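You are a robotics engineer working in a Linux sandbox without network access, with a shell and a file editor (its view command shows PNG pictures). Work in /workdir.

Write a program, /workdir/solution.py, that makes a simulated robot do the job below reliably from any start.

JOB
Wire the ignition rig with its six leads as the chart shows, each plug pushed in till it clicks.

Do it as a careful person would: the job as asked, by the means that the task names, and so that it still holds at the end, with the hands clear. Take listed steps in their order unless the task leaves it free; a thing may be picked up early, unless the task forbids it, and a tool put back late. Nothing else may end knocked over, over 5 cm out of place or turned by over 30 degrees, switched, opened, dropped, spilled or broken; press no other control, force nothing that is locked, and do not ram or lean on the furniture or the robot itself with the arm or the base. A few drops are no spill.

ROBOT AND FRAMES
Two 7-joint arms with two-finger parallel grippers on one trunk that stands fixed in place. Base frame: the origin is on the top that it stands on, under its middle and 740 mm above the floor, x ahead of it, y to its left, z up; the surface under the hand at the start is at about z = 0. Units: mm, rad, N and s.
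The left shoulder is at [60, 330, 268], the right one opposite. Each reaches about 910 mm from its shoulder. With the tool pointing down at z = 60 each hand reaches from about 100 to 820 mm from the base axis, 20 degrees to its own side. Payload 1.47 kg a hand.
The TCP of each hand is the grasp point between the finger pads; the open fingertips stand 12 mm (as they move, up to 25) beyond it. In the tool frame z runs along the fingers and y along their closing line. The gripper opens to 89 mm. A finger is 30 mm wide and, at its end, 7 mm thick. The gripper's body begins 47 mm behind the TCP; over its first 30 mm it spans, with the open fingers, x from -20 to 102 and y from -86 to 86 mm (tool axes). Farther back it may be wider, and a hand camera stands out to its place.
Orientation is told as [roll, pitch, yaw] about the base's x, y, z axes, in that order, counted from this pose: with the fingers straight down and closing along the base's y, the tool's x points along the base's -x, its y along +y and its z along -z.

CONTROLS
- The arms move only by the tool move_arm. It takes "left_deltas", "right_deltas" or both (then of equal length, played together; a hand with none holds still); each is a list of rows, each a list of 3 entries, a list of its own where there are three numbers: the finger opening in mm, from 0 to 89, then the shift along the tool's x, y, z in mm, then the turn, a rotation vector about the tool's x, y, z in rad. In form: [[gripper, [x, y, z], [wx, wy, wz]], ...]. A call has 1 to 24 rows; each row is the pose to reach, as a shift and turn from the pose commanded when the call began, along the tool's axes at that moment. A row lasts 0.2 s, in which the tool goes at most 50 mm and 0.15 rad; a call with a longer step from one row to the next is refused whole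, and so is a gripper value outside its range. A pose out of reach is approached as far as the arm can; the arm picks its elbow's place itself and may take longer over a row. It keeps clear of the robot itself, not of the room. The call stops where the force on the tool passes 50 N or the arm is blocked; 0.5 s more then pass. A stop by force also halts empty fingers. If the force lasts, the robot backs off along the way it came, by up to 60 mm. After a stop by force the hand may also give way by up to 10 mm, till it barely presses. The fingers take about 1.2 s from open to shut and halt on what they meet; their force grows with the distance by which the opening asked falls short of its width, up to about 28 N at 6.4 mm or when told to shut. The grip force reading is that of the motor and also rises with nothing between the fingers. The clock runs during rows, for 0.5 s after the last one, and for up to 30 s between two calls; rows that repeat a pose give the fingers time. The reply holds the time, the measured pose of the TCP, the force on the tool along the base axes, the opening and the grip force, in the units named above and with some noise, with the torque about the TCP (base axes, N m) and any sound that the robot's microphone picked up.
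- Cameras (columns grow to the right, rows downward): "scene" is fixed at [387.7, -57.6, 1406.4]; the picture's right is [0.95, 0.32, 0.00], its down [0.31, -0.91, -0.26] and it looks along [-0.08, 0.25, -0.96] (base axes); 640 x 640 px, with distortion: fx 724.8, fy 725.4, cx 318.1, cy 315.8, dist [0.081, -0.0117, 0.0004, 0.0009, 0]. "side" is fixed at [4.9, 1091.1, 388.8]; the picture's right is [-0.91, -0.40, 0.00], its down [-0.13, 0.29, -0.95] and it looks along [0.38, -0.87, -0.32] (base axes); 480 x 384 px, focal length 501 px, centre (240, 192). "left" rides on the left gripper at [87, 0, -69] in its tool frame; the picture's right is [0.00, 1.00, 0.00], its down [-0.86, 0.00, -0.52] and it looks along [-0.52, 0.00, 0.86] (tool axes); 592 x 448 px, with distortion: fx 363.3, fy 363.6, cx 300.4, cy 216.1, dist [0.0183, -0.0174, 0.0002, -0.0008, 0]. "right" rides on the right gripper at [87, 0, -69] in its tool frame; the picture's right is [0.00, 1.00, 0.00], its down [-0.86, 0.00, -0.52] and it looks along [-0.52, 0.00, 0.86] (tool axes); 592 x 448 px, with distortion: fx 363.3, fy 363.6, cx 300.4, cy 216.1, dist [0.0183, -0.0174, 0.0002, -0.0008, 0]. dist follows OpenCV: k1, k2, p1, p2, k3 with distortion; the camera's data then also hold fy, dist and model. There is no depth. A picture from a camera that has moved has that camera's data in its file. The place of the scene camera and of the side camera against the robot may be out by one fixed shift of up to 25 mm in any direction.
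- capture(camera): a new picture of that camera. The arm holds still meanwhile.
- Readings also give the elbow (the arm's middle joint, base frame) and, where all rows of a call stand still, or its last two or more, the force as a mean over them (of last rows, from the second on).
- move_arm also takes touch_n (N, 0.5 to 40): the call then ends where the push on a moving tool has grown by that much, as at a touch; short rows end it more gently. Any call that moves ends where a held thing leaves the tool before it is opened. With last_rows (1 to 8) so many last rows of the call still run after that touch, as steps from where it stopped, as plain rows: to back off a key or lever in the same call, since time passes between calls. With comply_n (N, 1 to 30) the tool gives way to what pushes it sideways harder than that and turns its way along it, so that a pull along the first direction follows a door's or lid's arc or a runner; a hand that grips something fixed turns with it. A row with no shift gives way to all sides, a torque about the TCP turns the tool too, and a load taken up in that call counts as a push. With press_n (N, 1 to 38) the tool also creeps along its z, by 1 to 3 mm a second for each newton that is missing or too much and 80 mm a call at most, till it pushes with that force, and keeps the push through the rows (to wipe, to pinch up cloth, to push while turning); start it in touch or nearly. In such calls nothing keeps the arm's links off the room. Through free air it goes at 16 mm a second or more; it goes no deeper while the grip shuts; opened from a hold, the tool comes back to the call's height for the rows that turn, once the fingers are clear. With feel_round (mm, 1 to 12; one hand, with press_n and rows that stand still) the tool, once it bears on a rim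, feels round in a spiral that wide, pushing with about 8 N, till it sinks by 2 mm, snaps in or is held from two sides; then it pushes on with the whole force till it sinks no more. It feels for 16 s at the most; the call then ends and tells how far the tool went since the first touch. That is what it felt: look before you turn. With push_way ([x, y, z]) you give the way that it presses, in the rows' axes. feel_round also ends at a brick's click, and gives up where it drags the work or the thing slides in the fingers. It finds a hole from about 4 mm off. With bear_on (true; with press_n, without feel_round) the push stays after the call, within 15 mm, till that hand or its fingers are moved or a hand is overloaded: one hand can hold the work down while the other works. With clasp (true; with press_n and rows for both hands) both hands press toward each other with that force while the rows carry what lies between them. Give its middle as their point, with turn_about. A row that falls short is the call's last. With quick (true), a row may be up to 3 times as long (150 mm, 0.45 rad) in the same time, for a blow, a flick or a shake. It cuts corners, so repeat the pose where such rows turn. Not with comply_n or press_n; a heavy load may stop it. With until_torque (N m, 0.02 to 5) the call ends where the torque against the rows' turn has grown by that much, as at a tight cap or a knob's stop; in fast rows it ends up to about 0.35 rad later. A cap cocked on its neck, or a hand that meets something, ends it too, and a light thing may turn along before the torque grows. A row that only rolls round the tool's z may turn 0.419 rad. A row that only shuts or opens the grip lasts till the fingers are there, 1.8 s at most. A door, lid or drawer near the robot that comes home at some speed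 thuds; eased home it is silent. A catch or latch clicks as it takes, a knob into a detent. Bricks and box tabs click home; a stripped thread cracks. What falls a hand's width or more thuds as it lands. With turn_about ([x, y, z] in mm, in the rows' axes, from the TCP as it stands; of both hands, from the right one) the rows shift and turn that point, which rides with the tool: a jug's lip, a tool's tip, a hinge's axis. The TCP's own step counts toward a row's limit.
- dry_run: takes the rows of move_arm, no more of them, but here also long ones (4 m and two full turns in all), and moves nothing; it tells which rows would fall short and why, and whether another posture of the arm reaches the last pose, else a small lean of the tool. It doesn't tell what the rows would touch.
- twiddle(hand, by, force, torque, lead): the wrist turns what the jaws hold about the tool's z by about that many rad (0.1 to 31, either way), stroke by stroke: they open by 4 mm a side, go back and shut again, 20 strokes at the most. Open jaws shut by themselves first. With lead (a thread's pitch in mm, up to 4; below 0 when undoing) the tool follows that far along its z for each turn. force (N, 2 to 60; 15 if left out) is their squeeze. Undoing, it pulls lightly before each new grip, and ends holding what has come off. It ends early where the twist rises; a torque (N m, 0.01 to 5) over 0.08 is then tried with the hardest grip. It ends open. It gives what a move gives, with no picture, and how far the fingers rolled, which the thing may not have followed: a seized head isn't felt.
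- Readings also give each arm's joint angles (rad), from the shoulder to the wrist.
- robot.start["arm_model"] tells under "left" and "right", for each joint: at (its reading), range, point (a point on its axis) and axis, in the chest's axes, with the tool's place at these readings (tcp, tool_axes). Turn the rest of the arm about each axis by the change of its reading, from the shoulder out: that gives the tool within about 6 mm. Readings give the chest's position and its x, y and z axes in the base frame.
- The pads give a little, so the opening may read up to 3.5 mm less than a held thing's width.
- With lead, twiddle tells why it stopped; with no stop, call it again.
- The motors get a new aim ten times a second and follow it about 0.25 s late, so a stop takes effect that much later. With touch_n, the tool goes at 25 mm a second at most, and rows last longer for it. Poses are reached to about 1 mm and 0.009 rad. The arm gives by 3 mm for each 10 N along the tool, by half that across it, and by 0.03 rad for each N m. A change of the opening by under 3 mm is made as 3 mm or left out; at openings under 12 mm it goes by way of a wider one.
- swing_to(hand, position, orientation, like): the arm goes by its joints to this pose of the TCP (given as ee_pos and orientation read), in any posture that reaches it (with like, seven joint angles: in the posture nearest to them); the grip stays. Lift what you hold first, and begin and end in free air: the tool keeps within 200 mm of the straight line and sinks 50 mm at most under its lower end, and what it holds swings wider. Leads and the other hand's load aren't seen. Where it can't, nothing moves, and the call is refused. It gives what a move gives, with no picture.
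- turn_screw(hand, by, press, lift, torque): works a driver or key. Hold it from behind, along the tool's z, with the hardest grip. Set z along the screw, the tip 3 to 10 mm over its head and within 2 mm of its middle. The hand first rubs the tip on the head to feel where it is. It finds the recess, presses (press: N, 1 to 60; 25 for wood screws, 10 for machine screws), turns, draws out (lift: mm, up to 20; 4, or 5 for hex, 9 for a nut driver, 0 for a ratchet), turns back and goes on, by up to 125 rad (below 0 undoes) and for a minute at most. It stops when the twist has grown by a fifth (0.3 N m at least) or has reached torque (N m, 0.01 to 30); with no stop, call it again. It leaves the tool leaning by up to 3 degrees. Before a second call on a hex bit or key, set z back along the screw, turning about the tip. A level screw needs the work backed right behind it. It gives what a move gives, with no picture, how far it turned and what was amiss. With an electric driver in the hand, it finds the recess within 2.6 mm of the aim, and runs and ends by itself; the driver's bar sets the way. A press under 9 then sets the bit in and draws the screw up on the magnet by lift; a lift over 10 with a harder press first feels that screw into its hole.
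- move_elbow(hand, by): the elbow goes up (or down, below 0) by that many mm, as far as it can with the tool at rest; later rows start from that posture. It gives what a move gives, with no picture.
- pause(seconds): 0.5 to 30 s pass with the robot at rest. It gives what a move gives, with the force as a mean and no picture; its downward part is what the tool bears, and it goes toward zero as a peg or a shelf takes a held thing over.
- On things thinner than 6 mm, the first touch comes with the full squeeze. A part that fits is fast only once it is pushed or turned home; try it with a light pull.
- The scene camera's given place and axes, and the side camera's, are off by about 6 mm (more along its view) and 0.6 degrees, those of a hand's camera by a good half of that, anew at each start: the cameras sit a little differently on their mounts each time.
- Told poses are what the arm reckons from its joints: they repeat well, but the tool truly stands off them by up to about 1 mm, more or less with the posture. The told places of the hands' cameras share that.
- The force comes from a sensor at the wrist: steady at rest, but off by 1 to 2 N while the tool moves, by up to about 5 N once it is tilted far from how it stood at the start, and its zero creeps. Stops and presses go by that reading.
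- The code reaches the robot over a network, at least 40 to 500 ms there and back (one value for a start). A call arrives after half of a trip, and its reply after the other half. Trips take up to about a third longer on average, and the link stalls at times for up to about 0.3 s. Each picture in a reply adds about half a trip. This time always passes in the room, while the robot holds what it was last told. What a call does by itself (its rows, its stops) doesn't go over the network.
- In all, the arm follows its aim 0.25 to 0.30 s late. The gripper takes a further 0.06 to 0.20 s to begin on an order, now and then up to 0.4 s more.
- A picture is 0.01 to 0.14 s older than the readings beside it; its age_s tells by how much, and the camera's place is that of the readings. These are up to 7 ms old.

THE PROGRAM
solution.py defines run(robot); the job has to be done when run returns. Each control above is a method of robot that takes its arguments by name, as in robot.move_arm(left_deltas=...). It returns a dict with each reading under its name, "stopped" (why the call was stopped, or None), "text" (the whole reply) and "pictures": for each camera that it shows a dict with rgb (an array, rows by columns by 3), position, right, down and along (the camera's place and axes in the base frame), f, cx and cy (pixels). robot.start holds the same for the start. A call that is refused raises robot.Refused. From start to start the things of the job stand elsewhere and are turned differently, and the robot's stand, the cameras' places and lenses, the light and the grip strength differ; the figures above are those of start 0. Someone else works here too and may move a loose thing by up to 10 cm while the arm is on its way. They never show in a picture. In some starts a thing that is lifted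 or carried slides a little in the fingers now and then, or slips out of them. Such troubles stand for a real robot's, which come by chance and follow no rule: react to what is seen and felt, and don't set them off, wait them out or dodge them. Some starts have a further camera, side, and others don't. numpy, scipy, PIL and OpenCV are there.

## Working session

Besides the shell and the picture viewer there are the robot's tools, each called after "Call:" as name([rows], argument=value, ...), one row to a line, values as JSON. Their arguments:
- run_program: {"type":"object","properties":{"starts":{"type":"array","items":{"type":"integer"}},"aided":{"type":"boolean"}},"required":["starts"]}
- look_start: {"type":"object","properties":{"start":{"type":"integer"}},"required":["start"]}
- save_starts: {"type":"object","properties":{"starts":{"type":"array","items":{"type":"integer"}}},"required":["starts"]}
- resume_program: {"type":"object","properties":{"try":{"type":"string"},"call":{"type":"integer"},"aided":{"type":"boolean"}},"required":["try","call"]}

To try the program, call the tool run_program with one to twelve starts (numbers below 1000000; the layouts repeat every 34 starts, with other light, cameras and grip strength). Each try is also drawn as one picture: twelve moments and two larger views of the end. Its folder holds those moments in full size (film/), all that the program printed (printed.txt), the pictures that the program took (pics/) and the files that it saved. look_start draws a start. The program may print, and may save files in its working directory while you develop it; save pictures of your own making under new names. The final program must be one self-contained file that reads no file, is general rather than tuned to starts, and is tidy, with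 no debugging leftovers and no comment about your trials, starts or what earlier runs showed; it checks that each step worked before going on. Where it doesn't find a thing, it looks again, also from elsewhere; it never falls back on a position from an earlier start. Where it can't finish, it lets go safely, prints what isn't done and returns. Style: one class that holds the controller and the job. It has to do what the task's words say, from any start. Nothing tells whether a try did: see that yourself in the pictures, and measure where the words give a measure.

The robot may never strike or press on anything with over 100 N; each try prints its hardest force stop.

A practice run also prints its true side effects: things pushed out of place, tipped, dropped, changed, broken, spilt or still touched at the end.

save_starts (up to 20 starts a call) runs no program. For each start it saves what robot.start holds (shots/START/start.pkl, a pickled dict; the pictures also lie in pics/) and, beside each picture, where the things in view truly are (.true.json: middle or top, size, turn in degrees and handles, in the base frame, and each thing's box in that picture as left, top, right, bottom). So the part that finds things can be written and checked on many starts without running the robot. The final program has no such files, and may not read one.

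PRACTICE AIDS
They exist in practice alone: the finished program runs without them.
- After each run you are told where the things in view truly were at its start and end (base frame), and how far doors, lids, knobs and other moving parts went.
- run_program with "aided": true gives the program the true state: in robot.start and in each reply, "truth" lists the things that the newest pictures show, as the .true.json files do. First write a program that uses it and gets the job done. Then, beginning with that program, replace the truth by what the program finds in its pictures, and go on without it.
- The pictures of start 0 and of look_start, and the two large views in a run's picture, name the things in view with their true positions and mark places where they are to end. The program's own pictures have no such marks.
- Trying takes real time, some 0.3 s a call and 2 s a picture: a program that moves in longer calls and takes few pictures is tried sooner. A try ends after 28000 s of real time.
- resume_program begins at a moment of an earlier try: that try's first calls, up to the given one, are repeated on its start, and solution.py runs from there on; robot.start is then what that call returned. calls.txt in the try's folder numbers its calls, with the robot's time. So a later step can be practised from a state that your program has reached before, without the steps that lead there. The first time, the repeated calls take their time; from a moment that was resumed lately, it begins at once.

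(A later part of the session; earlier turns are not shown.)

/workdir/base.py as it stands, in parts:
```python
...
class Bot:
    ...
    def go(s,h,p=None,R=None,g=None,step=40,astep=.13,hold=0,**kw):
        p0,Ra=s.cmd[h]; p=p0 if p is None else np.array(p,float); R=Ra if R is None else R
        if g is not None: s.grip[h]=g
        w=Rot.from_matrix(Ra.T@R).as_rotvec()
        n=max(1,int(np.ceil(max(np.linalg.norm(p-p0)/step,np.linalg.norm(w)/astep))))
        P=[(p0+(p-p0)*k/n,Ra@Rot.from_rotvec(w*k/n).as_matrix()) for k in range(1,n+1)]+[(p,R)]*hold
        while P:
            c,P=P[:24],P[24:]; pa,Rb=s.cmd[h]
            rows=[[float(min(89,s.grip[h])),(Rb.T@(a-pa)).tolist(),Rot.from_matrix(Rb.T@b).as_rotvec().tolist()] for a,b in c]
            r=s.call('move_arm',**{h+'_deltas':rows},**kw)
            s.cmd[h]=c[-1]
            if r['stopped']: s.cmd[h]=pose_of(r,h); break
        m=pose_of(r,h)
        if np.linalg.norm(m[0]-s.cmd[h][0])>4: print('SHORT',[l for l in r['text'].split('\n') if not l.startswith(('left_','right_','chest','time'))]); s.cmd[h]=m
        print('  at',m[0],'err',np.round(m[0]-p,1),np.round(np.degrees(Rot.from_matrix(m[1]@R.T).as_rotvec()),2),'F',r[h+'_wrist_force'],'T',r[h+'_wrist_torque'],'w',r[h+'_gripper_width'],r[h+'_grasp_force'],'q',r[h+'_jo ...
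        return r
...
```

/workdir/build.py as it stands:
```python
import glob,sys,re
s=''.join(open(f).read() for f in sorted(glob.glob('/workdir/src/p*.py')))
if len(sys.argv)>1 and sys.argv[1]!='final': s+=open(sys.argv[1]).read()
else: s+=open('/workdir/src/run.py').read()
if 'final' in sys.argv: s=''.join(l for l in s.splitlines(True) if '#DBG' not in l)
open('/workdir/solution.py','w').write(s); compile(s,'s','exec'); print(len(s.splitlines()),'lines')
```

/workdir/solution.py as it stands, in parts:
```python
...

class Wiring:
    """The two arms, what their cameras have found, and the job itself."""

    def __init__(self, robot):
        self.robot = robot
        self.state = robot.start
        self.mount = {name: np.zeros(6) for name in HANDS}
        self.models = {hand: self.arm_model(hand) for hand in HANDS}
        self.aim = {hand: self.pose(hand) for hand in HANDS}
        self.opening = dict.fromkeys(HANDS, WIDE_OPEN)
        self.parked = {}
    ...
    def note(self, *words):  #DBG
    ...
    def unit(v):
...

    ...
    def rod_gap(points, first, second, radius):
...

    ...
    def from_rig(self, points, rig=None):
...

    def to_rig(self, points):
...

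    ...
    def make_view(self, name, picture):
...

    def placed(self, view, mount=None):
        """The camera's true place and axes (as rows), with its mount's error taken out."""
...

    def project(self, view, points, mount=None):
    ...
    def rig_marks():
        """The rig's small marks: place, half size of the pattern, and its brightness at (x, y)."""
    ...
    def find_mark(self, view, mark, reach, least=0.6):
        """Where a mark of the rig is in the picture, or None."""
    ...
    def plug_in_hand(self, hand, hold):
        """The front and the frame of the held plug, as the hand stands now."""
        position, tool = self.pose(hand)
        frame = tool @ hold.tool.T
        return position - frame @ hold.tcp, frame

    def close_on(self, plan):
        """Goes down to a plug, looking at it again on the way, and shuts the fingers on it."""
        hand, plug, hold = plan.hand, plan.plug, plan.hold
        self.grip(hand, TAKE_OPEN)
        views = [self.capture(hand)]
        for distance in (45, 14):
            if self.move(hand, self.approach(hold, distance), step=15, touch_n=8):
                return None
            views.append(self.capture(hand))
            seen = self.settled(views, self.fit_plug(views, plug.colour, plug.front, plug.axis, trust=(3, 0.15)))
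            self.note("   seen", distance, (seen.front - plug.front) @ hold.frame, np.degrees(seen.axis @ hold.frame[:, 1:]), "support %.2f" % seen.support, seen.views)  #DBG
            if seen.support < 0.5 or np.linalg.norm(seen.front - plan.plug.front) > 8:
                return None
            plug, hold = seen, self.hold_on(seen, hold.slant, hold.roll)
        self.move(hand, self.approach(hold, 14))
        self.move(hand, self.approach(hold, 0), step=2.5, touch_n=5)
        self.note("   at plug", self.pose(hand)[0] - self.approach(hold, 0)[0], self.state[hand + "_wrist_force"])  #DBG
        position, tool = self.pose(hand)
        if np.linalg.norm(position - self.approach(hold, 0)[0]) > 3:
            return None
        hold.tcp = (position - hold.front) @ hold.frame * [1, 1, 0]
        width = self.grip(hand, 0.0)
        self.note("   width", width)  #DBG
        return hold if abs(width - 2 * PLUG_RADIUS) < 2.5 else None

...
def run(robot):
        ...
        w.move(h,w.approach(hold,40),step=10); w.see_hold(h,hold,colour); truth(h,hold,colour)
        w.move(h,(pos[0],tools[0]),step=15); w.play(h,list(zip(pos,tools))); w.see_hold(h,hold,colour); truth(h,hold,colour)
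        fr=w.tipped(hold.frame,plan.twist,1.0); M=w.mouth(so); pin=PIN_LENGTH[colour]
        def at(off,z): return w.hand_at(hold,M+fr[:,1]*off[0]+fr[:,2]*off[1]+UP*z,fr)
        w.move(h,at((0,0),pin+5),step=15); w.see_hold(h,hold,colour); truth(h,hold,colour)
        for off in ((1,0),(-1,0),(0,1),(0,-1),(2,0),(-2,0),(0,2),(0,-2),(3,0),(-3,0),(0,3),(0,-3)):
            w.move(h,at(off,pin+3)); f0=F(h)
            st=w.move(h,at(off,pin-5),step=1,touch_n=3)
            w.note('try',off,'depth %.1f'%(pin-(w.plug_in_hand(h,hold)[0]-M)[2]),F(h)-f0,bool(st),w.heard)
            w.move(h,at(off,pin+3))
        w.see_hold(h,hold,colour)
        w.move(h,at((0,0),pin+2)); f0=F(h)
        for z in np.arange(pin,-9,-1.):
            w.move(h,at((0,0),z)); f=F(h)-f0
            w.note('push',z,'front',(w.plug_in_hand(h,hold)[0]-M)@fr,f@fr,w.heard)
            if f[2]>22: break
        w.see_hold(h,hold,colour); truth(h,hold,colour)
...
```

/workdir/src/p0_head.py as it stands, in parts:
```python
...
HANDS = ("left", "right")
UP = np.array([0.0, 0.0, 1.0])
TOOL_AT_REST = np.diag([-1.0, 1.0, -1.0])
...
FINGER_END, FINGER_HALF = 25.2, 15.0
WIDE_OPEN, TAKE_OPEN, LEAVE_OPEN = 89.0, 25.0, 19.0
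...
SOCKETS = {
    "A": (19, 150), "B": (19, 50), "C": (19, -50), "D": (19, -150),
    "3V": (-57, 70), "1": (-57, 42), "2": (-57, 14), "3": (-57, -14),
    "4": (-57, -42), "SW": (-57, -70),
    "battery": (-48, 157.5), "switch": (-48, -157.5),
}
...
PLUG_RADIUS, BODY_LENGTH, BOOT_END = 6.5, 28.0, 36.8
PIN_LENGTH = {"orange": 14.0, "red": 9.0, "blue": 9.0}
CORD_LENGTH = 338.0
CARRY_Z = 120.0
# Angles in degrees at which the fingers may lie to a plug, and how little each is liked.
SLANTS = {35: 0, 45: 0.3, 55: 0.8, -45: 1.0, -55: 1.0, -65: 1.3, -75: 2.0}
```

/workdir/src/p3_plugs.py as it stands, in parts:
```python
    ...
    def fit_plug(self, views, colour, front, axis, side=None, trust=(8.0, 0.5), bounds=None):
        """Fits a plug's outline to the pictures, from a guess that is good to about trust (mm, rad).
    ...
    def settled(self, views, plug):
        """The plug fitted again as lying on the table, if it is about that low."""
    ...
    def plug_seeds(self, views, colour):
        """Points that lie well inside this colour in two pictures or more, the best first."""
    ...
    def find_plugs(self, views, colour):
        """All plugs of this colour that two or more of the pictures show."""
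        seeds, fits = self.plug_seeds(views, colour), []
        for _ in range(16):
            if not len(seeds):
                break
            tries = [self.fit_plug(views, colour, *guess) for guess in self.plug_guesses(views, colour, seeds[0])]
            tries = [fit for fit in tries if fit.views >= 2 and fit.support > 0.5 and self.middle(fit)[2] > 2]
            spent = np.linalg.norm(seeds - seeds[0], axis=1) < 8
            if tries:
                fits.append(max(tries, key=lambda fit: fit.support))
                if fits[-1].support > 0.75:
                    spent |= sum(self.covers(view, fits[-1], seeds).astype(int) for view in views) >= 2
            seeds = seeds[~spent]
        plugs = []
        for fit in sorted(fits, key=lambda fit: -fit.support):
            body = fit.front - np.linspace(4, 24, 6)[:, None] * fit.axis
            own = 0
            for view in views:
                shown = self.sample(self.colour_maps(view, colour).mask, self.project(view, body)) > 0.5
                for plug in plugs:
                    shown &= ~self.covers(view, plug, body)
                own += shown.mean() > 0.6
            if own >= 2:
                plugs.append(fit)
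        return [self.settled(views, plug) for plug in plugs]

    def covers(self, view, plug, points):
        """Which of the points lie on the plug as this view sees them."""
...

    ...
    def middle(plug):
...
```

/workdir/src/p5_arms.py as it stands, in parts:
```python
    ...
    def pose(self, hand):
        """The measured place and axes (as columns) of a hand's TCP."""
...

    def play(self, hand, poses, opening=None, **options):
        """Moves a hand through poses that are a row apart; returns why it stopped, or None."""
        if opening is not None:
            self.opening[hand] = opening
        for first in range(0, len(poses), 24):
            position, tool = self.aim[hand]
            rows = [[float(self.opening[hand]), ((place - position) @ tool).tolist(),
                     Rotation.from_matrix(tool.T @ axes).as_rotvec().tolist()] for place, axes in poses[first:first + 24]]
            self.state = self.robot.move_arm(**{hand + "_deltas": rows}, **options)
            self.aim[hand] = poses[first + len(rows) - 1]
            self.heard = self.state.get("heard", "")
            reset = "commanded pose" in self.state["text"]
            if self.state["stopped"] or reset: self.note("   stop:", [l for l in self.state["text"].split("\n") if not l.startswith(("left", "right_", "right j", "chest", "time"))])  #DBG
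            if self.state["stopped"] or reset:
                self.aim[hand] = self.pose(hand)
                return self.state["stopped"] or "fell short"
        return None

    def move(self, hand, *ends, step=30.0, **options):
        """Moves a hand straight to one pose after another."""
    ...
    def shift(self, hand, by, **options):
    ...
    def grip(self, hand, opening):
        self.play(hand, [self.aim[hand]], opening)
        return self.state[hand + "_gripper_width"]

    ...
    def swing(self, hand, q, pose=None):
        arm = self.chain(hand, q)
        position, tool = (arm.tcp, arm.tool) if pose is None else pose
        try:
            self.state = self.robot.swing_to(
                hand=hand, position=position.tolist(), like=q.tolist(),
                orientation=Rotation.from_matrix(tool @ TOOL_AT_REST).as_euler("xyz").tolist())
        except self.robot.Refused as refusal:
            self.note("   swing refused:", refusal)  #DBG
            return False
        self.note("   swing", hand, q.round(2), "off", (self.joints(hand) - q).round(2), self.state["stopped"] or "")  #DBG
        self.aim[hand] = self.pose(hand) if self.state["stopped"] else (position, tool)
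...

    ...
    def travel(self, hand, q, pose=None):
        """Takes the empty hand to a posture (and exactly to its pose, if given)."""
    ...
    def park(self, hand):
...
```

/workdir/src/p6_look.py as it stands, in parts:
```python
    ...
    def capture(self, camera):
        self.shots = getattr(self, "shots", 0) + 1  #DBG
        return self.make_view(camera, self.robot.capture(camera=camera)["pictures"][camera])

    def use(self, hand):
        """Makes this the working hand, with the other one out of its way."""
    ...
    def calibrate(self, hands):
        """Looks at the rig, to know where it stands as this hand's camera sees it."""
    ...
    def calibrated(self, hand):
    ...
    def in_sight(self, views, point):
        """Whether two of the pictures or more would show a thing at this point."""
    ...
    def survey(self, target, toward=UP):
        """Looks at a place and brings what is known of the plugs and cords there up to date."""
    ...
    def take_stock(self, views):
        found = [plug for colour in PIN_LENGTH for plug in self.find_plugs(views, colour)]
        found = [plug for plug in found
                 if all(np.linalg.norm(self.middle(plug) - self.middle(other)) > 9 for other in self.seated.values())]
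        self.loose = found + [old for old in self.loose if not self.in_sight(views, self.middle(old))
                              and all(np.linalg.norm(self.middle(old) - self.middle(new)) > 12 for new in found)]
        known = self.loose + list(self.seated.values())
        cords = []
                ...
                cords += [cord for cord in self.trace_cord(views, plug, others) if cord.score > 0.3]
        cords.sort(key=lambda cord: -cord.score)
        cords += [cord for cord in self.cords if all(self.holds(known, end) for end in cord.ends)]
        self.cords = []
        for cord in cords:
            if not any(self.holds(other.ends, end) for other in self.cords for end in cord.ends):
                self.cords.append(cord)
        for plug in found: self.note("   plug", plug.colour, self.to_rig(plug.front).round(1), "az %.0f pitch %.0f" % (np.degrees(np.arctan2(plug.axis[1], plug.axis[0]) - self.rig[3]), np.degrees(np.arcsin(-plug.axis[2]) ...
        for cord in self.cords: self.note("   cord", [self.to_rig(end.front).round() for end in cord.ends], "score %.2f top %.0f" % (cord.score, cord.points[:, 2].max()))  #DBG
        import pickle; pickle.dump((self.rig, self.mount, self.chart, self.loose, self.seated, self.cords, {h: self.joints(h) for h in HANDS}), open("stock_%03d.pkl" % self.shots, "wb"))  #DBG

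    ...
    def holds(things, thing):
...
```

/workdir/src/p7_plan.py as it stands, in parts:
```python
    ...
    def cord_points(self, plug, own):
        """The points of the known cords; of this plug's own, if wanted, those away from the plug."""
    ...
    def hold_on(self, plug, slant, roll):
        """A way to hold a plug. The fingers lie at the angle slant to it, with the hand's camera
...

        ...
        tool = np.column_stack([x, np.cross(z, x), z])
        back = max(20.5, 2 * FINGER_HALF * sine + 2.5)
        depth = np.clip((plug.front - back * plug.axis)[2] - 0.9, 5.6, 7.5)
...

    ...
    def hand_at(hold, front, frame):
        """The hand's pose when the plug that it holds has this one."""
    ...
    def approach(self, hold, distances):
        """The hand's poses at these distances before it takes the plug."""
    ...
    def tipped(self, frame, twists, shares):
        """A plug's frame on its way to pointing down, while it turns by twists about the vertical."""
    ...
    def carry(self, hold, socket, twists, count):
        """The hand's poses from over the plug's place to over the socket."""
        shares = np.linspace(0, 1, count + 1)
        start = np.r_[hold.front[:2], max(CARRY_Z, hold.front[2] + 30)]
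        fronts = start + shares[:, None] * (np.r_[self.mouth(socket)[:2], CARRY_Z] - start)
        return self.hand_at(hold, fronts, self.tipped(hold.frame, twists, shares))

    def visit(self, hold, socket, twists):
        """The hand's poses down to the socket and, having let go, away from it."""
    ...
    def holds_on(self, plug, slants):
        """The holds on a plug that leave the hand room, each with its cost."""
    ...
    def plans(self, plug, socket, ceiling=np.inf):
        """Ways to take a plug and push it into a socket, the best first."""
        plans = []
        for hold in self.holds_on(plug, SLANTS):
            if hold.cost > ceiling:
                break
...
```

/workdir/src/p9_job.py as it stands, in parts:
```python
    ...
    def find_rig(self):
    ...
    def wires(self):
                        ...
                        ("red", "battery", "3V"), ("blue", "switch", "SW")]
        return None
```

View /workdir/runs/007_start5/film.png

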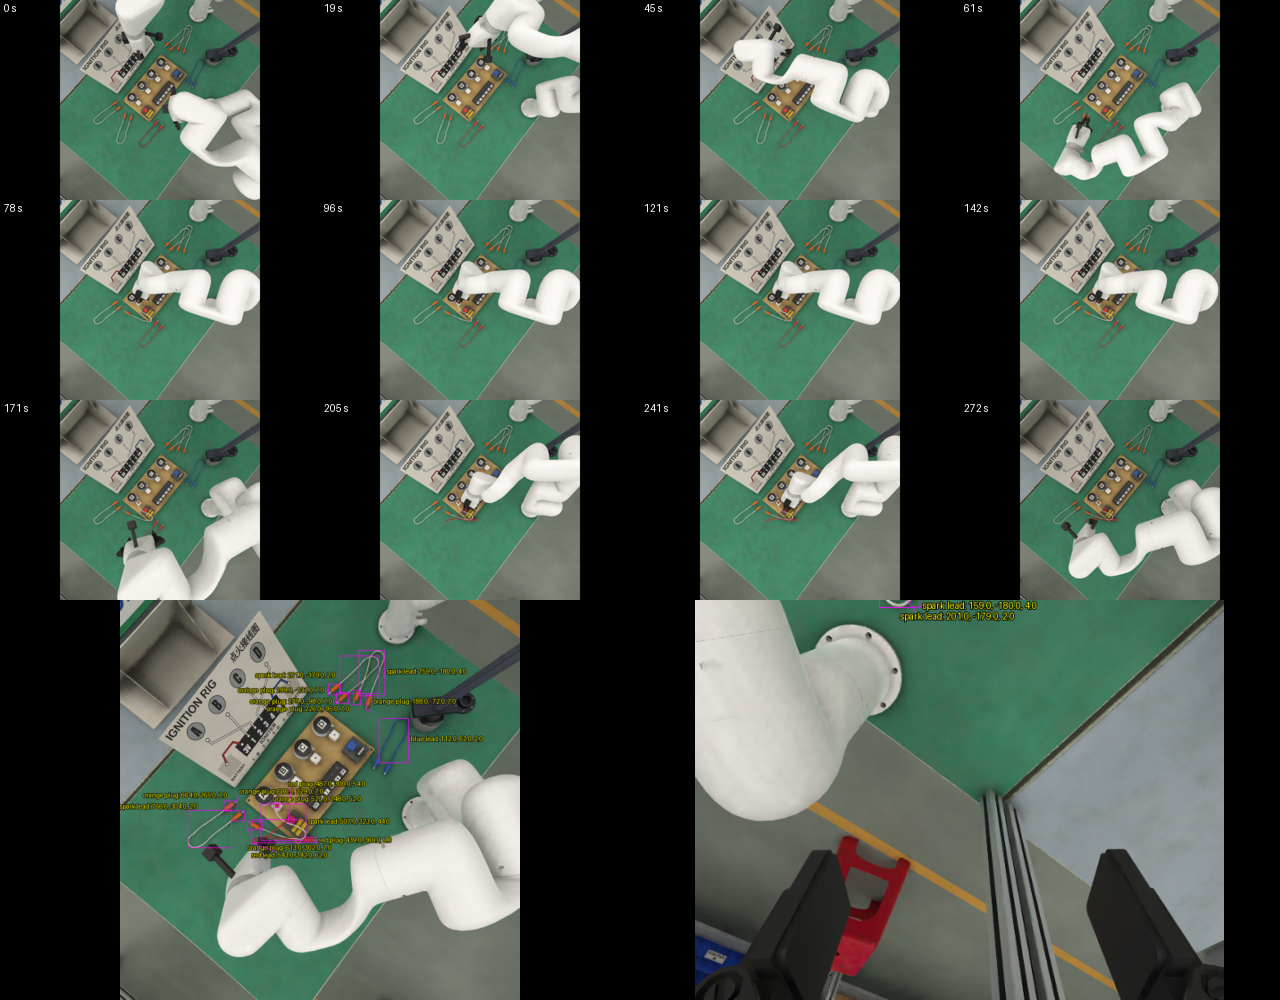

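```bash
cd /workdir; grep -rn "dry" runs/*/calls.txt | head -5; grep -rn -i -A3 "dry\|fall short\|would" runs/00[345]*/printed.txt | cut -c1-400 | head -30; head -30 runs/007_start16/calls.txt | cut -c1-200; tail -20 runs/007_start16/calls.txt | cut -c1-200
```

```text
runs/004_start0/calls.txt:39:39 66.7 s dry_run
runs/004_start0/calls.txt:40:40 66.8 s dry_run
runs/004_start0/calls.txt:41:41 67.0 s dry_run
runs/004_start0/printed.txt:77:## dry_run real 2.4 t None stop None []
runs/004_start0/printed.txt:78:{'stopped': None, 'text': 'right hand would fall short: row 2 (row 2: the arm is stretched; short by 165.0 mm and 0.0 rad; no clear posture reaches the last pose from here)', 'right hand would fall short': 'row 2 (row 2: the arm is stretched; short by 165.0 mm and 0.0 rad; no clear posture reaches the last pose from here)', 'pictures': {}}
runs/004_start0/printed.txt:79:## dry_run real 0.3 t None stop None []
runs/004_start0/printed.txt-80-{'stopped': None, 'text': 'every row is in reach', 'every row is in reach': '', 'pictures': {}}
runs/004_start0/printed.txt:81:## dry_run real 1.9 t None stop None []
runs/004_start0/printed.txt:82:{'stopped': None, 'text': 'right hand would fall short: row 1, 2 (row 1: joint 3, 7 at its end (1 is at the shoulder); short by 30.0 mm and 1.833 rad; another posture of the arm reaches the last pose)', 'right hand would fall short': 'row 1, 2 (row 1: joint 3, 7 at its end (1 is at the shoulder); short by 30.0 mm and 1.833 rad; another posture of the arm reaches the 
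1 3.2 s swing_to
2 5.7 s swing_to
3 7.9 s swing_to
4 7.9 s capture
5 9.4 s move_arm
6 9.5 s capture
7 11.0 s move_arm
8 11.1 s capture
9 14.6 s swing_to
10 14.7 s capture
11 16.0 s move_arm
12 16.0 s capture
13 17.3 s move_arm
14 17.4 s capture
15 21.7 s swing_to
16 21.7 s capture
17 23.2 s move_arm
18 23.3 s capture
19 24.8 s move_arm
20 24.9 s capture
21 30.5 s swing_to
22 30.6 s capture
23 32.9 s move_arm
24 32.9 s capture
25 35.2 s move_arm
26 35.3 s capture
27 41.0 s swing_to
28 41.9 s swing_to
29 43.8 s move_arm
30 43.9 s capture
126 148.6 s move_arm
127 151.6 s move_arm
128 154.0 s move_arm
129 155.8 s move_arm
130 155.9 s capture
131 157.4 s move_arm
132 157.5 s capture
133 159.0 s move_arm
134 159.1 s capture
135 163.4 s swing_to
136 165.1 s move_arm
137 165.2 s capture
138 174.8 s move_arm
139 174.8 s capture
140 176.8 s move_arm
141 176.9 s capture
142 177.8 s move_arm
143 179.6 s move_arm
144 180.5 s move_arm
145 182.1 s move_arm
```

```bash
cd /workdir; python - <<'E'
import re
def sub(f,a,b,c=1):
    s=open(f).read(); assert s.count(a)>=1,(f,a); open(f,'w').write(s.replace(a,b) if c==0 else s.replace(a,b,c))
sub('src/p5_arms.py','''            self.state = self.robot.move_arm(**{hand + "_deltas": rows}, **options)
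            self.aim[hand] = poses[first + len(rows) - 1]
            self.heard = self.state.get("heard", "")
''','''            self.take_in(self.robot.move_arm(**{hand + "_deltas": rows}, **options))
            self.aim[hand] = poses[first + len(rows) - 1]
''')
sub('src/p5_arms.py','''            position, tool = self.aim[hand]
            rows = [[float(self.opening[hand]), ((place - position) @ tool).tolist(),
                     Rotation.from_matrix(tool.T @ axes).as_rotvec().tolist()] for place, axes in poses[first:first + 24]]
''','''            rows = self.rows(hand, poses[first:first + 24])
''')
sub('src/p5_arms.py','''    def play(self''','''    def take_in(self, reply):
        self.state = reply
        self.heard += reply.get("heard", "")
        if reply.get("heard"): self.note("   heard", reply["heard"])  #DBG

    def force(self, hand):
        return np.array(self.state[hand + "_wrist_force"], float)

    def rows(self, hand, poses):
        position, tool = self.aim[hand]
        return [[float(self.opening[hand]), ((place - position) @ tool).tolist(),
                 Rotation.from_matrix(tool.T @ axes).as_rotvec().tolist()] for place, axes in poses]

    def in_reach(self, hand, poses):
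        reply = self.robot.dry_run(**{hand + "_deltas": self.rows(hand, poses)})
        if "short" in reply["text"]: self.note("   dry run:", reply["text"])  #DBG
        return "short" not in reply["text"]

    def play(self''')
sub('src/p5_arms.py','''            self.state = self.robot.swing_to(
                hand=hand, position=position.tolist(), like=q.tolist(),
                orientation=Rotation.from_matrix(tool @ TOOL_AT_REST).as_euler("xyz").tolist())''','''            self.take_in(self.robot.swing_to(
                hand=hand, position=position.tolist(), like=q.tolist(),
                orientation=Rotation.from_matrix(tool @ TOOL_AT_REST).as_euler("xyz").tolist()))''')
sub('src/p5_arms.py','''[l for l in self.state["text"].split("\\n") if not l.startswith(("left", "right_", "right j", "chest", "time"))])''','''[l[:90] for l in self.state["text"].split("\\n") if not l.startswith(("left", "right_", "right j", "chest", "time", "heard"))], self.force(hand))''')
sub('src/p6_look.py','''        return self.make_view(camera, self.robot.capture(camera=camera)["pictures"][camera])''','''        reply = self.robot.capture(camera=camera)
        self.truth = reply.get("truth", [])  #DBG
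        self.heard += reply.get("heard", "")
        return self.make_view(camera, reply["pictures"][camera])''')
sub('src/p3_plugs.py','''        plugs = []
        for fit in sorted''','''        seated, plugs = [plug for plug in self.seated.values() if plug.colour == colour], []
        for fit in sorted''')
sub('src/p3_plugs.py','''                for plug in plugs:
                    shown''','''                for plug in seated + plugs:
                    shown''')
sub('src/p3_plugs.py','''        return [self.settled(views, plug) for plug in plugs]''','''        return [self.settled(views, plug) for plug in plugs[:PLUG_COUNT[colour] - len(seated)]]''')
sub('src/p3_plugs.py','''        """All plugs of this colour that two or more of the pictures show."""
        seeds, fits = self.plug_seeds(views, colour), []
''','''        """The loose plugs of this colour that two or more of the pictures show."""
        seeds, fits = self.plug_seeds(views, colour), []
        seated, plugs = [plug for plug in self.seated.values() if plug.colour == colour], []
        for plug in seated:
            seeds = seeds[sum(self.covers(view, plug, seeds).astype(int) for view in views) < 2]
''')
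sub('src/p3_plugs.py','''        seated, plugs = [plug for plug in self.seated.values() if plug.colour == colour], []
        for fit in sorted''','''        for fit in sorted''')
sub('src/p0_head.py','''CORD_LENGTH = 338.0
''','''PLUG_COUNT = {"orange": 8, "red": 2, "blue": 2}
CORD_LENGTH = 338.0
''')
sub('src/p6_look.py','''        found = [plug for colour in PIN_LENGTH for plug in self.find_plugs(views, colour)]
        found = [plug for plug in found
                 if all(np.linalg.norm(self.middle(plug) - self.middle(other)) > 9 for other in self.seated.values())]
''','''        found = [plug for colour in PIN_LENGTH for plug in self.find_plugs(views, colour)]
        for (index, plug), old in itertools.product(enumerate(found), self.loose):
            if np.linalg.norm(plug.front - old.front) < 6 and plug.axis @ old.axis > 0.98:
                vars(old).update(vars(plug))
                found[index] = old
''')
sub('src/p6_look.py','''        cords.sort(key=lambda cord: -cord.score)
        cords += [cord for cord in self.cords if all(self.holds(known, end) for end in cord.ends)]
        self.cords = []
        for cord in cords:
''','''        cords += [cord for cord in self.cords if all(self.holds(known, end) for end in cord.ends)]
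        self.cords = []
        for cord in sorted(cords, key=lambda cord: -cord.score):
''')
sub('src/p6_look.py','''        for cord in self.cords: self.note("   cord",''','''        for name, plug in self.seated.items():  #DBG
            if self.in_sight(views, self.middle(plug)): fit = self.fit_plug(views, plug.colour, plug.front, plug.axis, trust=(3, 0.05)); self.note("   seated", name, fit.front - plug.front, "%.2f" % fit.support, fit.views)  #DBG
        for cord in self.cords: self.note("   cord",''')
sub('src/p7_plan.py','back = max(20.5, 2 * FINGER_HALF * sine + 2.5)','back = max(21.5, 2 * FINGER_HALF * sine + 3.0)')
sub('src/p7_plan.py','''        start = np.r_[hold.front[:2], max(CARRY_Z, hold.front[2] + 30)]
        fronts = start + shares[:, None] * (np.r_[self.mouth(socket)[:2], CARRY_Z] - start)
''','''        start = np.r_[hold.front[:2], max(hold.height, hold.front[2] + 30)]
        fronts = start + shares[:, None] * (np.r_[self.mouth(socket)[:2], hold.height] - start)
''')
sub('src/p7_plan.py','''        plans = []
        for hold in self.holds_on(plug, SLANTS):
''','''        plans, cords = [], self.cord_points(plug, False)
        crossed = cords[self.rod_gap(cords * [1, 1, 0], plug.front * [1, 1, 0], self.mouth(socket) * [1, 1, 0], 50) < 0]
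        for hold in self.holds_on(plug, SLANTS):
            hold.height = np.clip(crossed[:, 2].max(initial=0) + 25, *CARRY_Z)
''')
sub('src/p0_head.py','CARRY_Z = 120.0','CARRY_Z = (110.0, 190.0)')
E
cat > src/p8_hand.py <<'E'
    # ------------------------------------------------- taking and plugging in

    def plug_in_hand(self, hand, hold):
        """The front and the frame of the held plug, as the hand stands now."""
        position, tool = self.pose(hand)
        frame = tool @ hold.tool.T
        return position - frame @ hold.tcp, frame

    def get_ready(self, plans):
        """Takes a hand to the start of the best plan that the robot can follow, and returns that plan."""
        tried = []
        for plan in sorted(plans, key=lambda plan: plan.cost):
            if len(tried) == 6 or any(plan.hand == hand and abs(plan.q - q).max() < 0.2 for hand, q in tried):
                continue
            tried.append((plan.hand, plan.q))
            self.note("plan", plan.hand, plan.plug.colour, self.to_rig(plan.plug.front).round(), "to", plan.socket, "slant %.0f roll %.0f twist %.0f height %.0f cost %.1f (hold %.1f)" % (*np.degrees([plan.hold.slant, plan.hold.roll, plan.twist]), plan.hold.height, plan.cost, plan.hold.cost))  #DBG
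            if not self.use(plan.hand) or not (self.calibrated(plan.hand) or self.calibrate([plan.hand])):
                continue
            self.grip(plan.hand, TAKE_OPEN)
            if not self.travel(plan.hand, plan.q, self.approach(plan.hold, 100)):
                continue
            path = [self.approach(plan.hold, distance) for distance in (50, 0, 40)]
            path += list(zip(*self.carry(plan.hold, plan.socket, plan.twist, 12)))
            if self.in_reach(plan.hand, path + list(zip(*self.visit(plan.hold, plan.socket, plan.twist)))):
                return plan
        return None

    def close_on(self, plan):
        """Goes down to a plug, looking at it again on the way, and shuts the fingers on it."""
        hand, plug, hold = plan.hand, plan.plug, plan.hold
        views = [self.capture(hand)]
        for distance in (45, 14):
            if self.move(hand, self.approach(hold, distance), step=15, touch_n=8):
                return None
            views.append(self.capture(hand))
            seen = self.settled(views, self.fit_plug(views, plug.colour, plug.front, plug.axis, trust=(3, 0.15)))
            self.note("   seen", distance, (seen.front - plug.front) @ hold.frame, np.degrees(seen.axis @ hold.frame[:, 1:]), "support %.2f" % seen.support, seen.views, "pic", self.shots)  #DBG
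            if seen.support < 0.5 or np.linalg.norm(seen.front - plan.plug.front) > 8:
                return None
            plug, hold = seen, self.hold_on(seen, hold.slant, hold.roll)
        self.move(hand, self.approach(hold, 14))
        self.move(hand, self.approach(hold, 0), step=2.5, touch_n=5)
        self.note("   at plug", self.pose(hand)[0] - self.approach(hold, 0)[0], self.force(hand))  #DBG
        position = self.pose(hand)[0]
        if np.linalg.norm(position - self.approach(hold, 0)[0]) > 3:
            return None
        hold.tcp, hold.height = (position - hold.front) @ hold.frame * [1, 1, 0], plan.hold.height
        self.grip(hand, 0.0)
        self.note("   width", self.state[hand + "_gripper_width"], self.state[hand + "_grasp_force"])  #DBG
        return hold if self.gripping(hand) else None

    def gripping(self, hand):
        return abs(self.state[hand + "_gripper_width"] - 2 * PLUG_RADIUS) < 2.5

    def see_hold(self, hand, hold, colour):
        """A picture of the held plug, with how far it shows the pin's tip from its reckoned place."""
        view = self.capture(hand)
        front, frame = self.plug_in_hand(hand, hold)
        seen = self.fit_plug([view], colour, front, frame[:, 0], frame[:, 2], trust=(3, 0.2))
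        T = [t for t in self.truth if "plug" in t["name"]]; c = front + frame[:, 0] * (PIN_LENGTH[colour] - BOOT_END) / 2; T = sorted(T, key=lambda t: np.linalg.norm(t["centre"] - c))[:1]  #DBG
        self.note("   in hand", (seen.front - front) @ frame, np.degrees(seen.axis @ frame[:, 1:]), "support %.2f" % seen.support, self.state[hand + "_gripper_width"], "pic", self.shots, *[("truth", (t["centre"] - c) @ frame, t.get("tilt"), round(float(np.degrees(np.arccos(-frame[2, 0]))))) for t in T])  #DBG
        import pickle; pickle.dump((view.name, front, frame, colour, self.mount, self.rig, T), open("hand_%03d.pkl" % self.shots, "wb"))  #DBG
        miss = seen.front + PIN_LENGTH[colour] * seen.axis - front - PIN_LENGTH[colour] * frame[:, 0]
        sight = self.unit(front - self.placed(view)[0])
        view.miss = (miss - (miss @ sight) * sight) @ frame if seen.support > 0.5 else np.zeros(3)
        return view

    def sight_socket(self, views, socket):
        """A socket's mouth as the marks round it place it in these pictures."""
        marks = [mark for mark in self.rig_marks().values() if np.hypot(*np.subtract(mark[0][:2], SOCKETS[socket])) < 70]
        found = [(view, self.from_rig(mark[0]), self.find_mark(view, mark, 4)) for view in views for mark in marks]
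        found = [sighting for sighting in found if sighting[2] is not None]

        def misses(shift):
            return np.concatenate([self.project(view, place + shift) - pixel for view, place, pixel in found] + [shift / 1.2])

        fit = least_squares(misses, np.zeros(3), loss="cauchy")
        self.note("   socket", fit.x, len(found), "marks, off", np.linalg.norm(fit.fun[:-3].reshape(-1, 2), axis=1).round(1))  #DBG
        return self.mouth(socket) + fit.x

    def push_home(self, hand, hold, colour, mouth, frame):
        """Feels for the hole with the pin and pushes the plug in; tells whether it clicked."""
        def over(offset, height):
            return self.hand_at(hold, mouth + frame[:, 1:] @ offset + height * UP, frame)

        def height():
            return self.plug_in_hand(hand, hold)[0][2] - mouth[2]

        pin, self.heard = PIN_LENGTH[colour], ""
        for offset in PROBES:
            self.move(hand, over(offset, pin + 3.5))
            rest = self.force(hand)
            self.move(hand, over(offset, 1), step=1, touch_n=7)
            self.note("   probe", offset, "depth %.1f" % (pin - height()), (self.force(hand) - rest) @ frame)  #DBG
            if not self.gripping(hand):
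                return False
            if pin - height() > 3 or "snap" in self.heard:
                break
            self.shift(hand, UP * (pin + 3.5 - height()))
        else:
            return False
        offset = ((self.plug_in_hand(hand, hold)[0] - mouth) @ frame)[1:]
        for level in np.arange(min(height(), 4) - 3, -14, -1.5):
            if "snap" in self.heard or (self.force(hand) - rest)[2] > 32:
                break
            self.move(hand, over(offset, level))
            self.note("   push %.1f" % level, "front", (self.plug_in_hand(hand, hold)[0] - mouth) @ frame, (self.force(hand) - rest) @ frame)  #DBG
        self.move(hand, self.pose(hand))
        return "snap" in self.heard

    def withdraw(self, hand):
        """Opens the fingers and takes the hand back along them and then up."""
        self.grip(hand, LEAVE_OPEN)
        position, tool = self.aim[hand]
        back = position - 30 * tool[:, 2]
        self.move(hand, (back, tool), (back + 90 * UP, tool), step=10, touch_n=6)

    def carry_out(self, plan):
        """Takes a plug and pushes it into its socket; tells whether it clicked home."""
        hand, colour = plan.hand, plan.plug.colour
        hold = self.close_on(plan)
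        if hold is None:
            self.grip(hand, TAKE_OPEN)
            self.move(hand, self.approach(plan.hold, 100))
            return False
        way = [self.approach(hold, 40)] + list(zip(*self.carry(hold, plan.socket, plan.twist, 12)))
        frame = self.tipped(hold.frame, plan.twist, 1.0)
        self.see_hold(hand, hold, colour)  #DBG
        clicked = False
        if not self.move(hand, *way, step=15) and self.gripping(hand):
            views = [self.see_hold(hand, hold, colour)]
            for height in (45, 6):
                self.move(hand, self.hand_at(hold, self.mouth(plan.socket) + (PIN_LENGTH[colour] + height) * UP, frame),
                          step=10, touch_n=6)
                views.append(self.see_hold(hand, hold, colour))
            mouth = self.sight_socket(views, plan.socket) - frame @ views[-1].miss * [1, 1, 0]
            clicked = self.gripping(hand) and self.push_home(hand, hold, colour, mouth, frame)
            self.see_hold(hand, hold, colour)  #DBG
            if not clicked and self.gripping(hand):
                self.move(hand, *way[::-1], step=15)
                self.move(hand, self.approach(hold, 3), step=5, touch_n=4)
        self.withdraw(hand)
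        self.loose = [plug for plug in self.loose if plug is not plan.plug]
        if clicked:
            self.seated[plan.socket] = Item(colour=colour, front=self.mouth(plan.socket), axis=-UP)
        self.note("RESULT", plan.socket, clicked)  #DBG
        return clicked

E
python - <<'E'
s=open('/workdir/src/p9_job.py').read()
s=s[:s.index("        return None\n")+len("        return None\n")]+'''
    def fellow(self, plug):
        """The plug at the other end of this one's cord, if that is known."""
        for cord in self.cords:
            if self.holds(cord.ends, plug):
                return cord.ends[cord.ends[0] is plug]
        return None

    def candidates(self, wire):
        """The loose plugs that may go into the wire's next socket."""
        colour, *sockets = wire
        plugs = [plug for plug in self.loose if plug.colour == colour]
        begun = [self.seated[socket] for socket in sockets if socket in self.seated]
        if colour != "orange":
            return plugs
        if begun:
            return [plug for plug in plugs if self.fellow(plug) is begun[0]]
        return [plug for plug in plugs if self.holds(plugs, self.fellow(plug))
                and np.linalg.norm(plug.front - self.mouth(sockets[0])) < 380]

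    def search(self, wire):
        """Looks round the wire's end of the rig till it finds a plug for it."""
        side = np.sign(SOCKETS[wire[1]][1])
        places = [(60, 330), (-130, 290), (0, 160), (170, 260), (-190, 130), (-60, 460), (150, 460), (0, 0)]
        for x, y in places if wire[0] == "orange" else [places[1], places[0]] + places[2:]:
            if self.candidates(wire):
                break
            self.survey(self.from_rig([x, side * y, 0]))
        return self.candidates(wire)

    def wire_up(self, wire):
        """Plugs both ends of a lead in; tells whether that is done."""
        for _ in range(7):
            empty = [socket for socket in wire[1:] if socket not in self.seated]
            plugs = self.search(wire) if empty else []
            if not plugs:
                break
            plan = self.get_ready([plan for plug in plugs for plan in self.plans(plug, empty[0])])
            if plan is None:
                self.note("NO PLAN", wire)  #DBG
                break
            clicked = self.carry_out(plan)
            self.survey((plan.plug.front + self.mouth(plan.socket)) / 2 if clicked else plan.plug.front)
        return all(socket in self.seated for socket in wire[1:])

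    def work(self):
        if not self.find_rig():
            return print("Not done: the rig wasn't found.")
        wires = self.wires()
        if wires is None:
            return print("Not done: the chart couldn't be read.")
        wires.sort(key=lambda wire: (-np.sign(SOCKETS[wire[1]][1]), wire[0] != "orange", abs(SOCKETS[wire[1]][1])))
        left = [wire for wire in wires if not self.wire_up(wire)]
        for hand in HANDS:
            self.park(hand)
        for colour, first, second in left:
            print(f"Not done: the {colour} lead from {first} to {second}.")
'''
open('/workdir/src/p9_job.py','w').write(s)
s=open('/workdir/src/p0_head.py').read()
s=s.replace('''

class Wiring''','''# Where the pin feels for a hole, one try after another: along and across the fingers' plane.
PROBES = ((0, 0), (2.2, 0), (-2.2, 0), (0, 2), (0, -2), (4.4, 0), (-4.4, 0), (2.2, 2), (-2.2, -2), (2.2, -2), (-2.2, 2))


class Wiring''',1).replace('2.0}\n#','2.0}\n#')
s=s.replace("-75: 2.0}# Where","-75: 2.0}\n# Where")
open('/workdir/src/p0_head.py','w').write(s)
E
cat > src/run.py <<'E'


def run(robot):
    Wiring(robot).work()
E
python build.py; sed -n 58,72p src/p0_head.py; python -m pyflakes solution.py 2>&1 | head
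```

```text
1470 lines

# A plug, along its axis from the front face of its body toward the pin.
PLUG_RADIUS, BODY_LENGTH, BOOT_END = 6.5, 28.0, 36.8
PIN_LENGTH = {"orange": 14.0, "red": 9.0, "blue": 9.0}
PLUG_COUNT = {"orange": 8, "red": 2, "blue": 2}
CORD_LENGTH = 338.0
CARRY_Z = (110.0, 190.0)
# Angles in degrees at which the fingers may lie to a plug, and how little each is liked.
SLANTS = {35: 0, 45: 0.3, 55: 0.8, -45: 1.0, -55: 1.0, -65: 1.3, -75: 2.0}
python3.13: No module named pyflakes
```

```bash
cd /workdir; python - <<'E'
s=open('/workdir/src/p0_head.py').read()
s=s.rstrip('\n')
print(repr(s[-900:]))
E
grep -n PROBES -B2 -A4 src/p0_head.py
```

```text
'y": (-48, 157.5), "switch": (-48, -157.5),\n}\nCYLINDER_X, CYLINDER_Z = 73.0, 44.0\nLABEL_X = -80.0\nSCREW = (106.0, 196.0, 11.0)\nBOARD = (114.0, 204.0)\n# The bench\'s uprights and header board stand behind this X.\nBACK_X = 345.0\n\n# The chart: places on its sheet, to the right of its middle and up from its foot.\nCHART_SIZE = (420.0, 300.0)\nCHART_STRIP = {"1": -51.0, "2": -17.0, "3": 17.0, "4": 51.0}\nCHART_POSTS = {"A": -141.0, "B": -47.0, "C": 47.0, "D": 141.0}\n\n# A plug, along its axis from the front face of its body toward the pin.\nPLUG_RADIUS, BODY_LENGTH, BOOT_END = 6.5, 28.0, 36.8\nPIN_LENGTH = {"orange": 14.0, "red": 9.0, "blue": 9.0}\nPLUG_COUNT = {"orange": 8, "red": 2, "blue": 2}\nCORD_LENGTH = 338.0\nCARRY_Z = (110.0, 190.0)\n# Angles in degrees at which the fingers may lie to a plug, and how little each is liked.\nSLANTS = {35: 0, 45: 0.3, 55: 0.8, -45: 1.0, -55: 1.0, -65: 1.3, -75: 2.0}'
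```

```bash
cd /workdir; python - <<'E'
s=open('/workdir/src/p0_head.py').read()
tail=s[len(s.rstrip('\n')):]
s=s.rstrip('\n')+'''
# Where the pin feels for a hole, one try after another: along and across the fingers' plane.
PROBES = ((0, 0), (2.2, 0), (-2.2, 0), (0, 2), (0, -2), (4.4, 0), (-4.4, 0), (2.2, 2), (-2.2, -2), (2.2, -2), (-2.2, 2))'''+tail
open('/workdir/src/p0_head.py','w').write(s)
E
python build.py; sed -n 62,74p solution.py; cat > lint.py <<'E'
import ast,builtins,re
src=open('/workdir/solution.py').read(); t=ast.parse(src)
g={}; exec(compile(src,'s','exec'),g)
W=g['Wiring']
attrs={n.attr for n in ast.walk(t) if isinstance(n,ast.Attribute) and isinstance(n.value,ast.Name) and n.value.id=='self' and isinstance(n.ctx,ast.Store)}
used={n.attr for n in ast.walk(t) if isinstance(n,ast.Attribute) and isinstance(n.value,ast.Name) and n.value.id=='self' and isinstance(n.ctx,ast.Load)}
print('unknown attrs',[a for a in used if a not in attrs and not hasattr(W,a)])
print('unused methods',[m for m in vars(W) if not m.startswith('__') and m not in used and m!='work'], 'unused attrs',attrs-used)
names={n.id for n in ast.walk(t) if isinstance(n,ast.Name) and isinstance(n.ctx,ast.Load)}
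print('unused globals',[k for k in g if not k.startswith('__') and k not in names and k!='run'])
import symtable
def walk(s):
    for x in s.get_symbols():
        if x.is_global() and x.is_referenced() and x.get_name() not in g and not hasattr(builtins,x.get_name()): print('undefined',x.get_name(),s.get_name())
    for c in s.get_children(): walk(c)
walk(symtable.symtable(src,'s','exec'))
print('long lines',[i+1 for i,l in enumerate(src.split('\n')) if len(l)>120 and '#DBG' not in l])
E
python lint.py
```

```text
1472 lines
PLUG_COUNT = {"orange": 8, "red": 2, "blue": 2}
CORD_LENGTH = 338.0
CARRY_Z = (110.0, 190.0)
# Angles in degrees at which the fingers may lie to a plug, and how little each is liked.
SLANTS = {35: 0, 45: 0.3, 55: 0.8, -45: 1.0, -55: 1.0, -65: 1.3, -75: 2.0}
# Where the pin feels for a hole, one try after another: along and across the fingers' plane.
PROBES = ((0, 0), (2.2, 0), (-2.2, 0), (0, 2), (0, -2), (4.4, 0), (-4.4, 0), (2.2, 2), (-2.2, -2), (2.2, -2), (-2.2, 2))


class Wiring:
    """The two arms, what their cameras have found, and the job itself."""

    def __init__(self, robot):
unknown attrs []
unused methods [] unused attrs set()
unused globals []
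undefined x top
undefined s top
undefined y top
undefined z top
undefined r top
long lines [184, 582, 757, 772, 883, 981, 1126, 1215, 1216, 1233, 1312, 1317]
```

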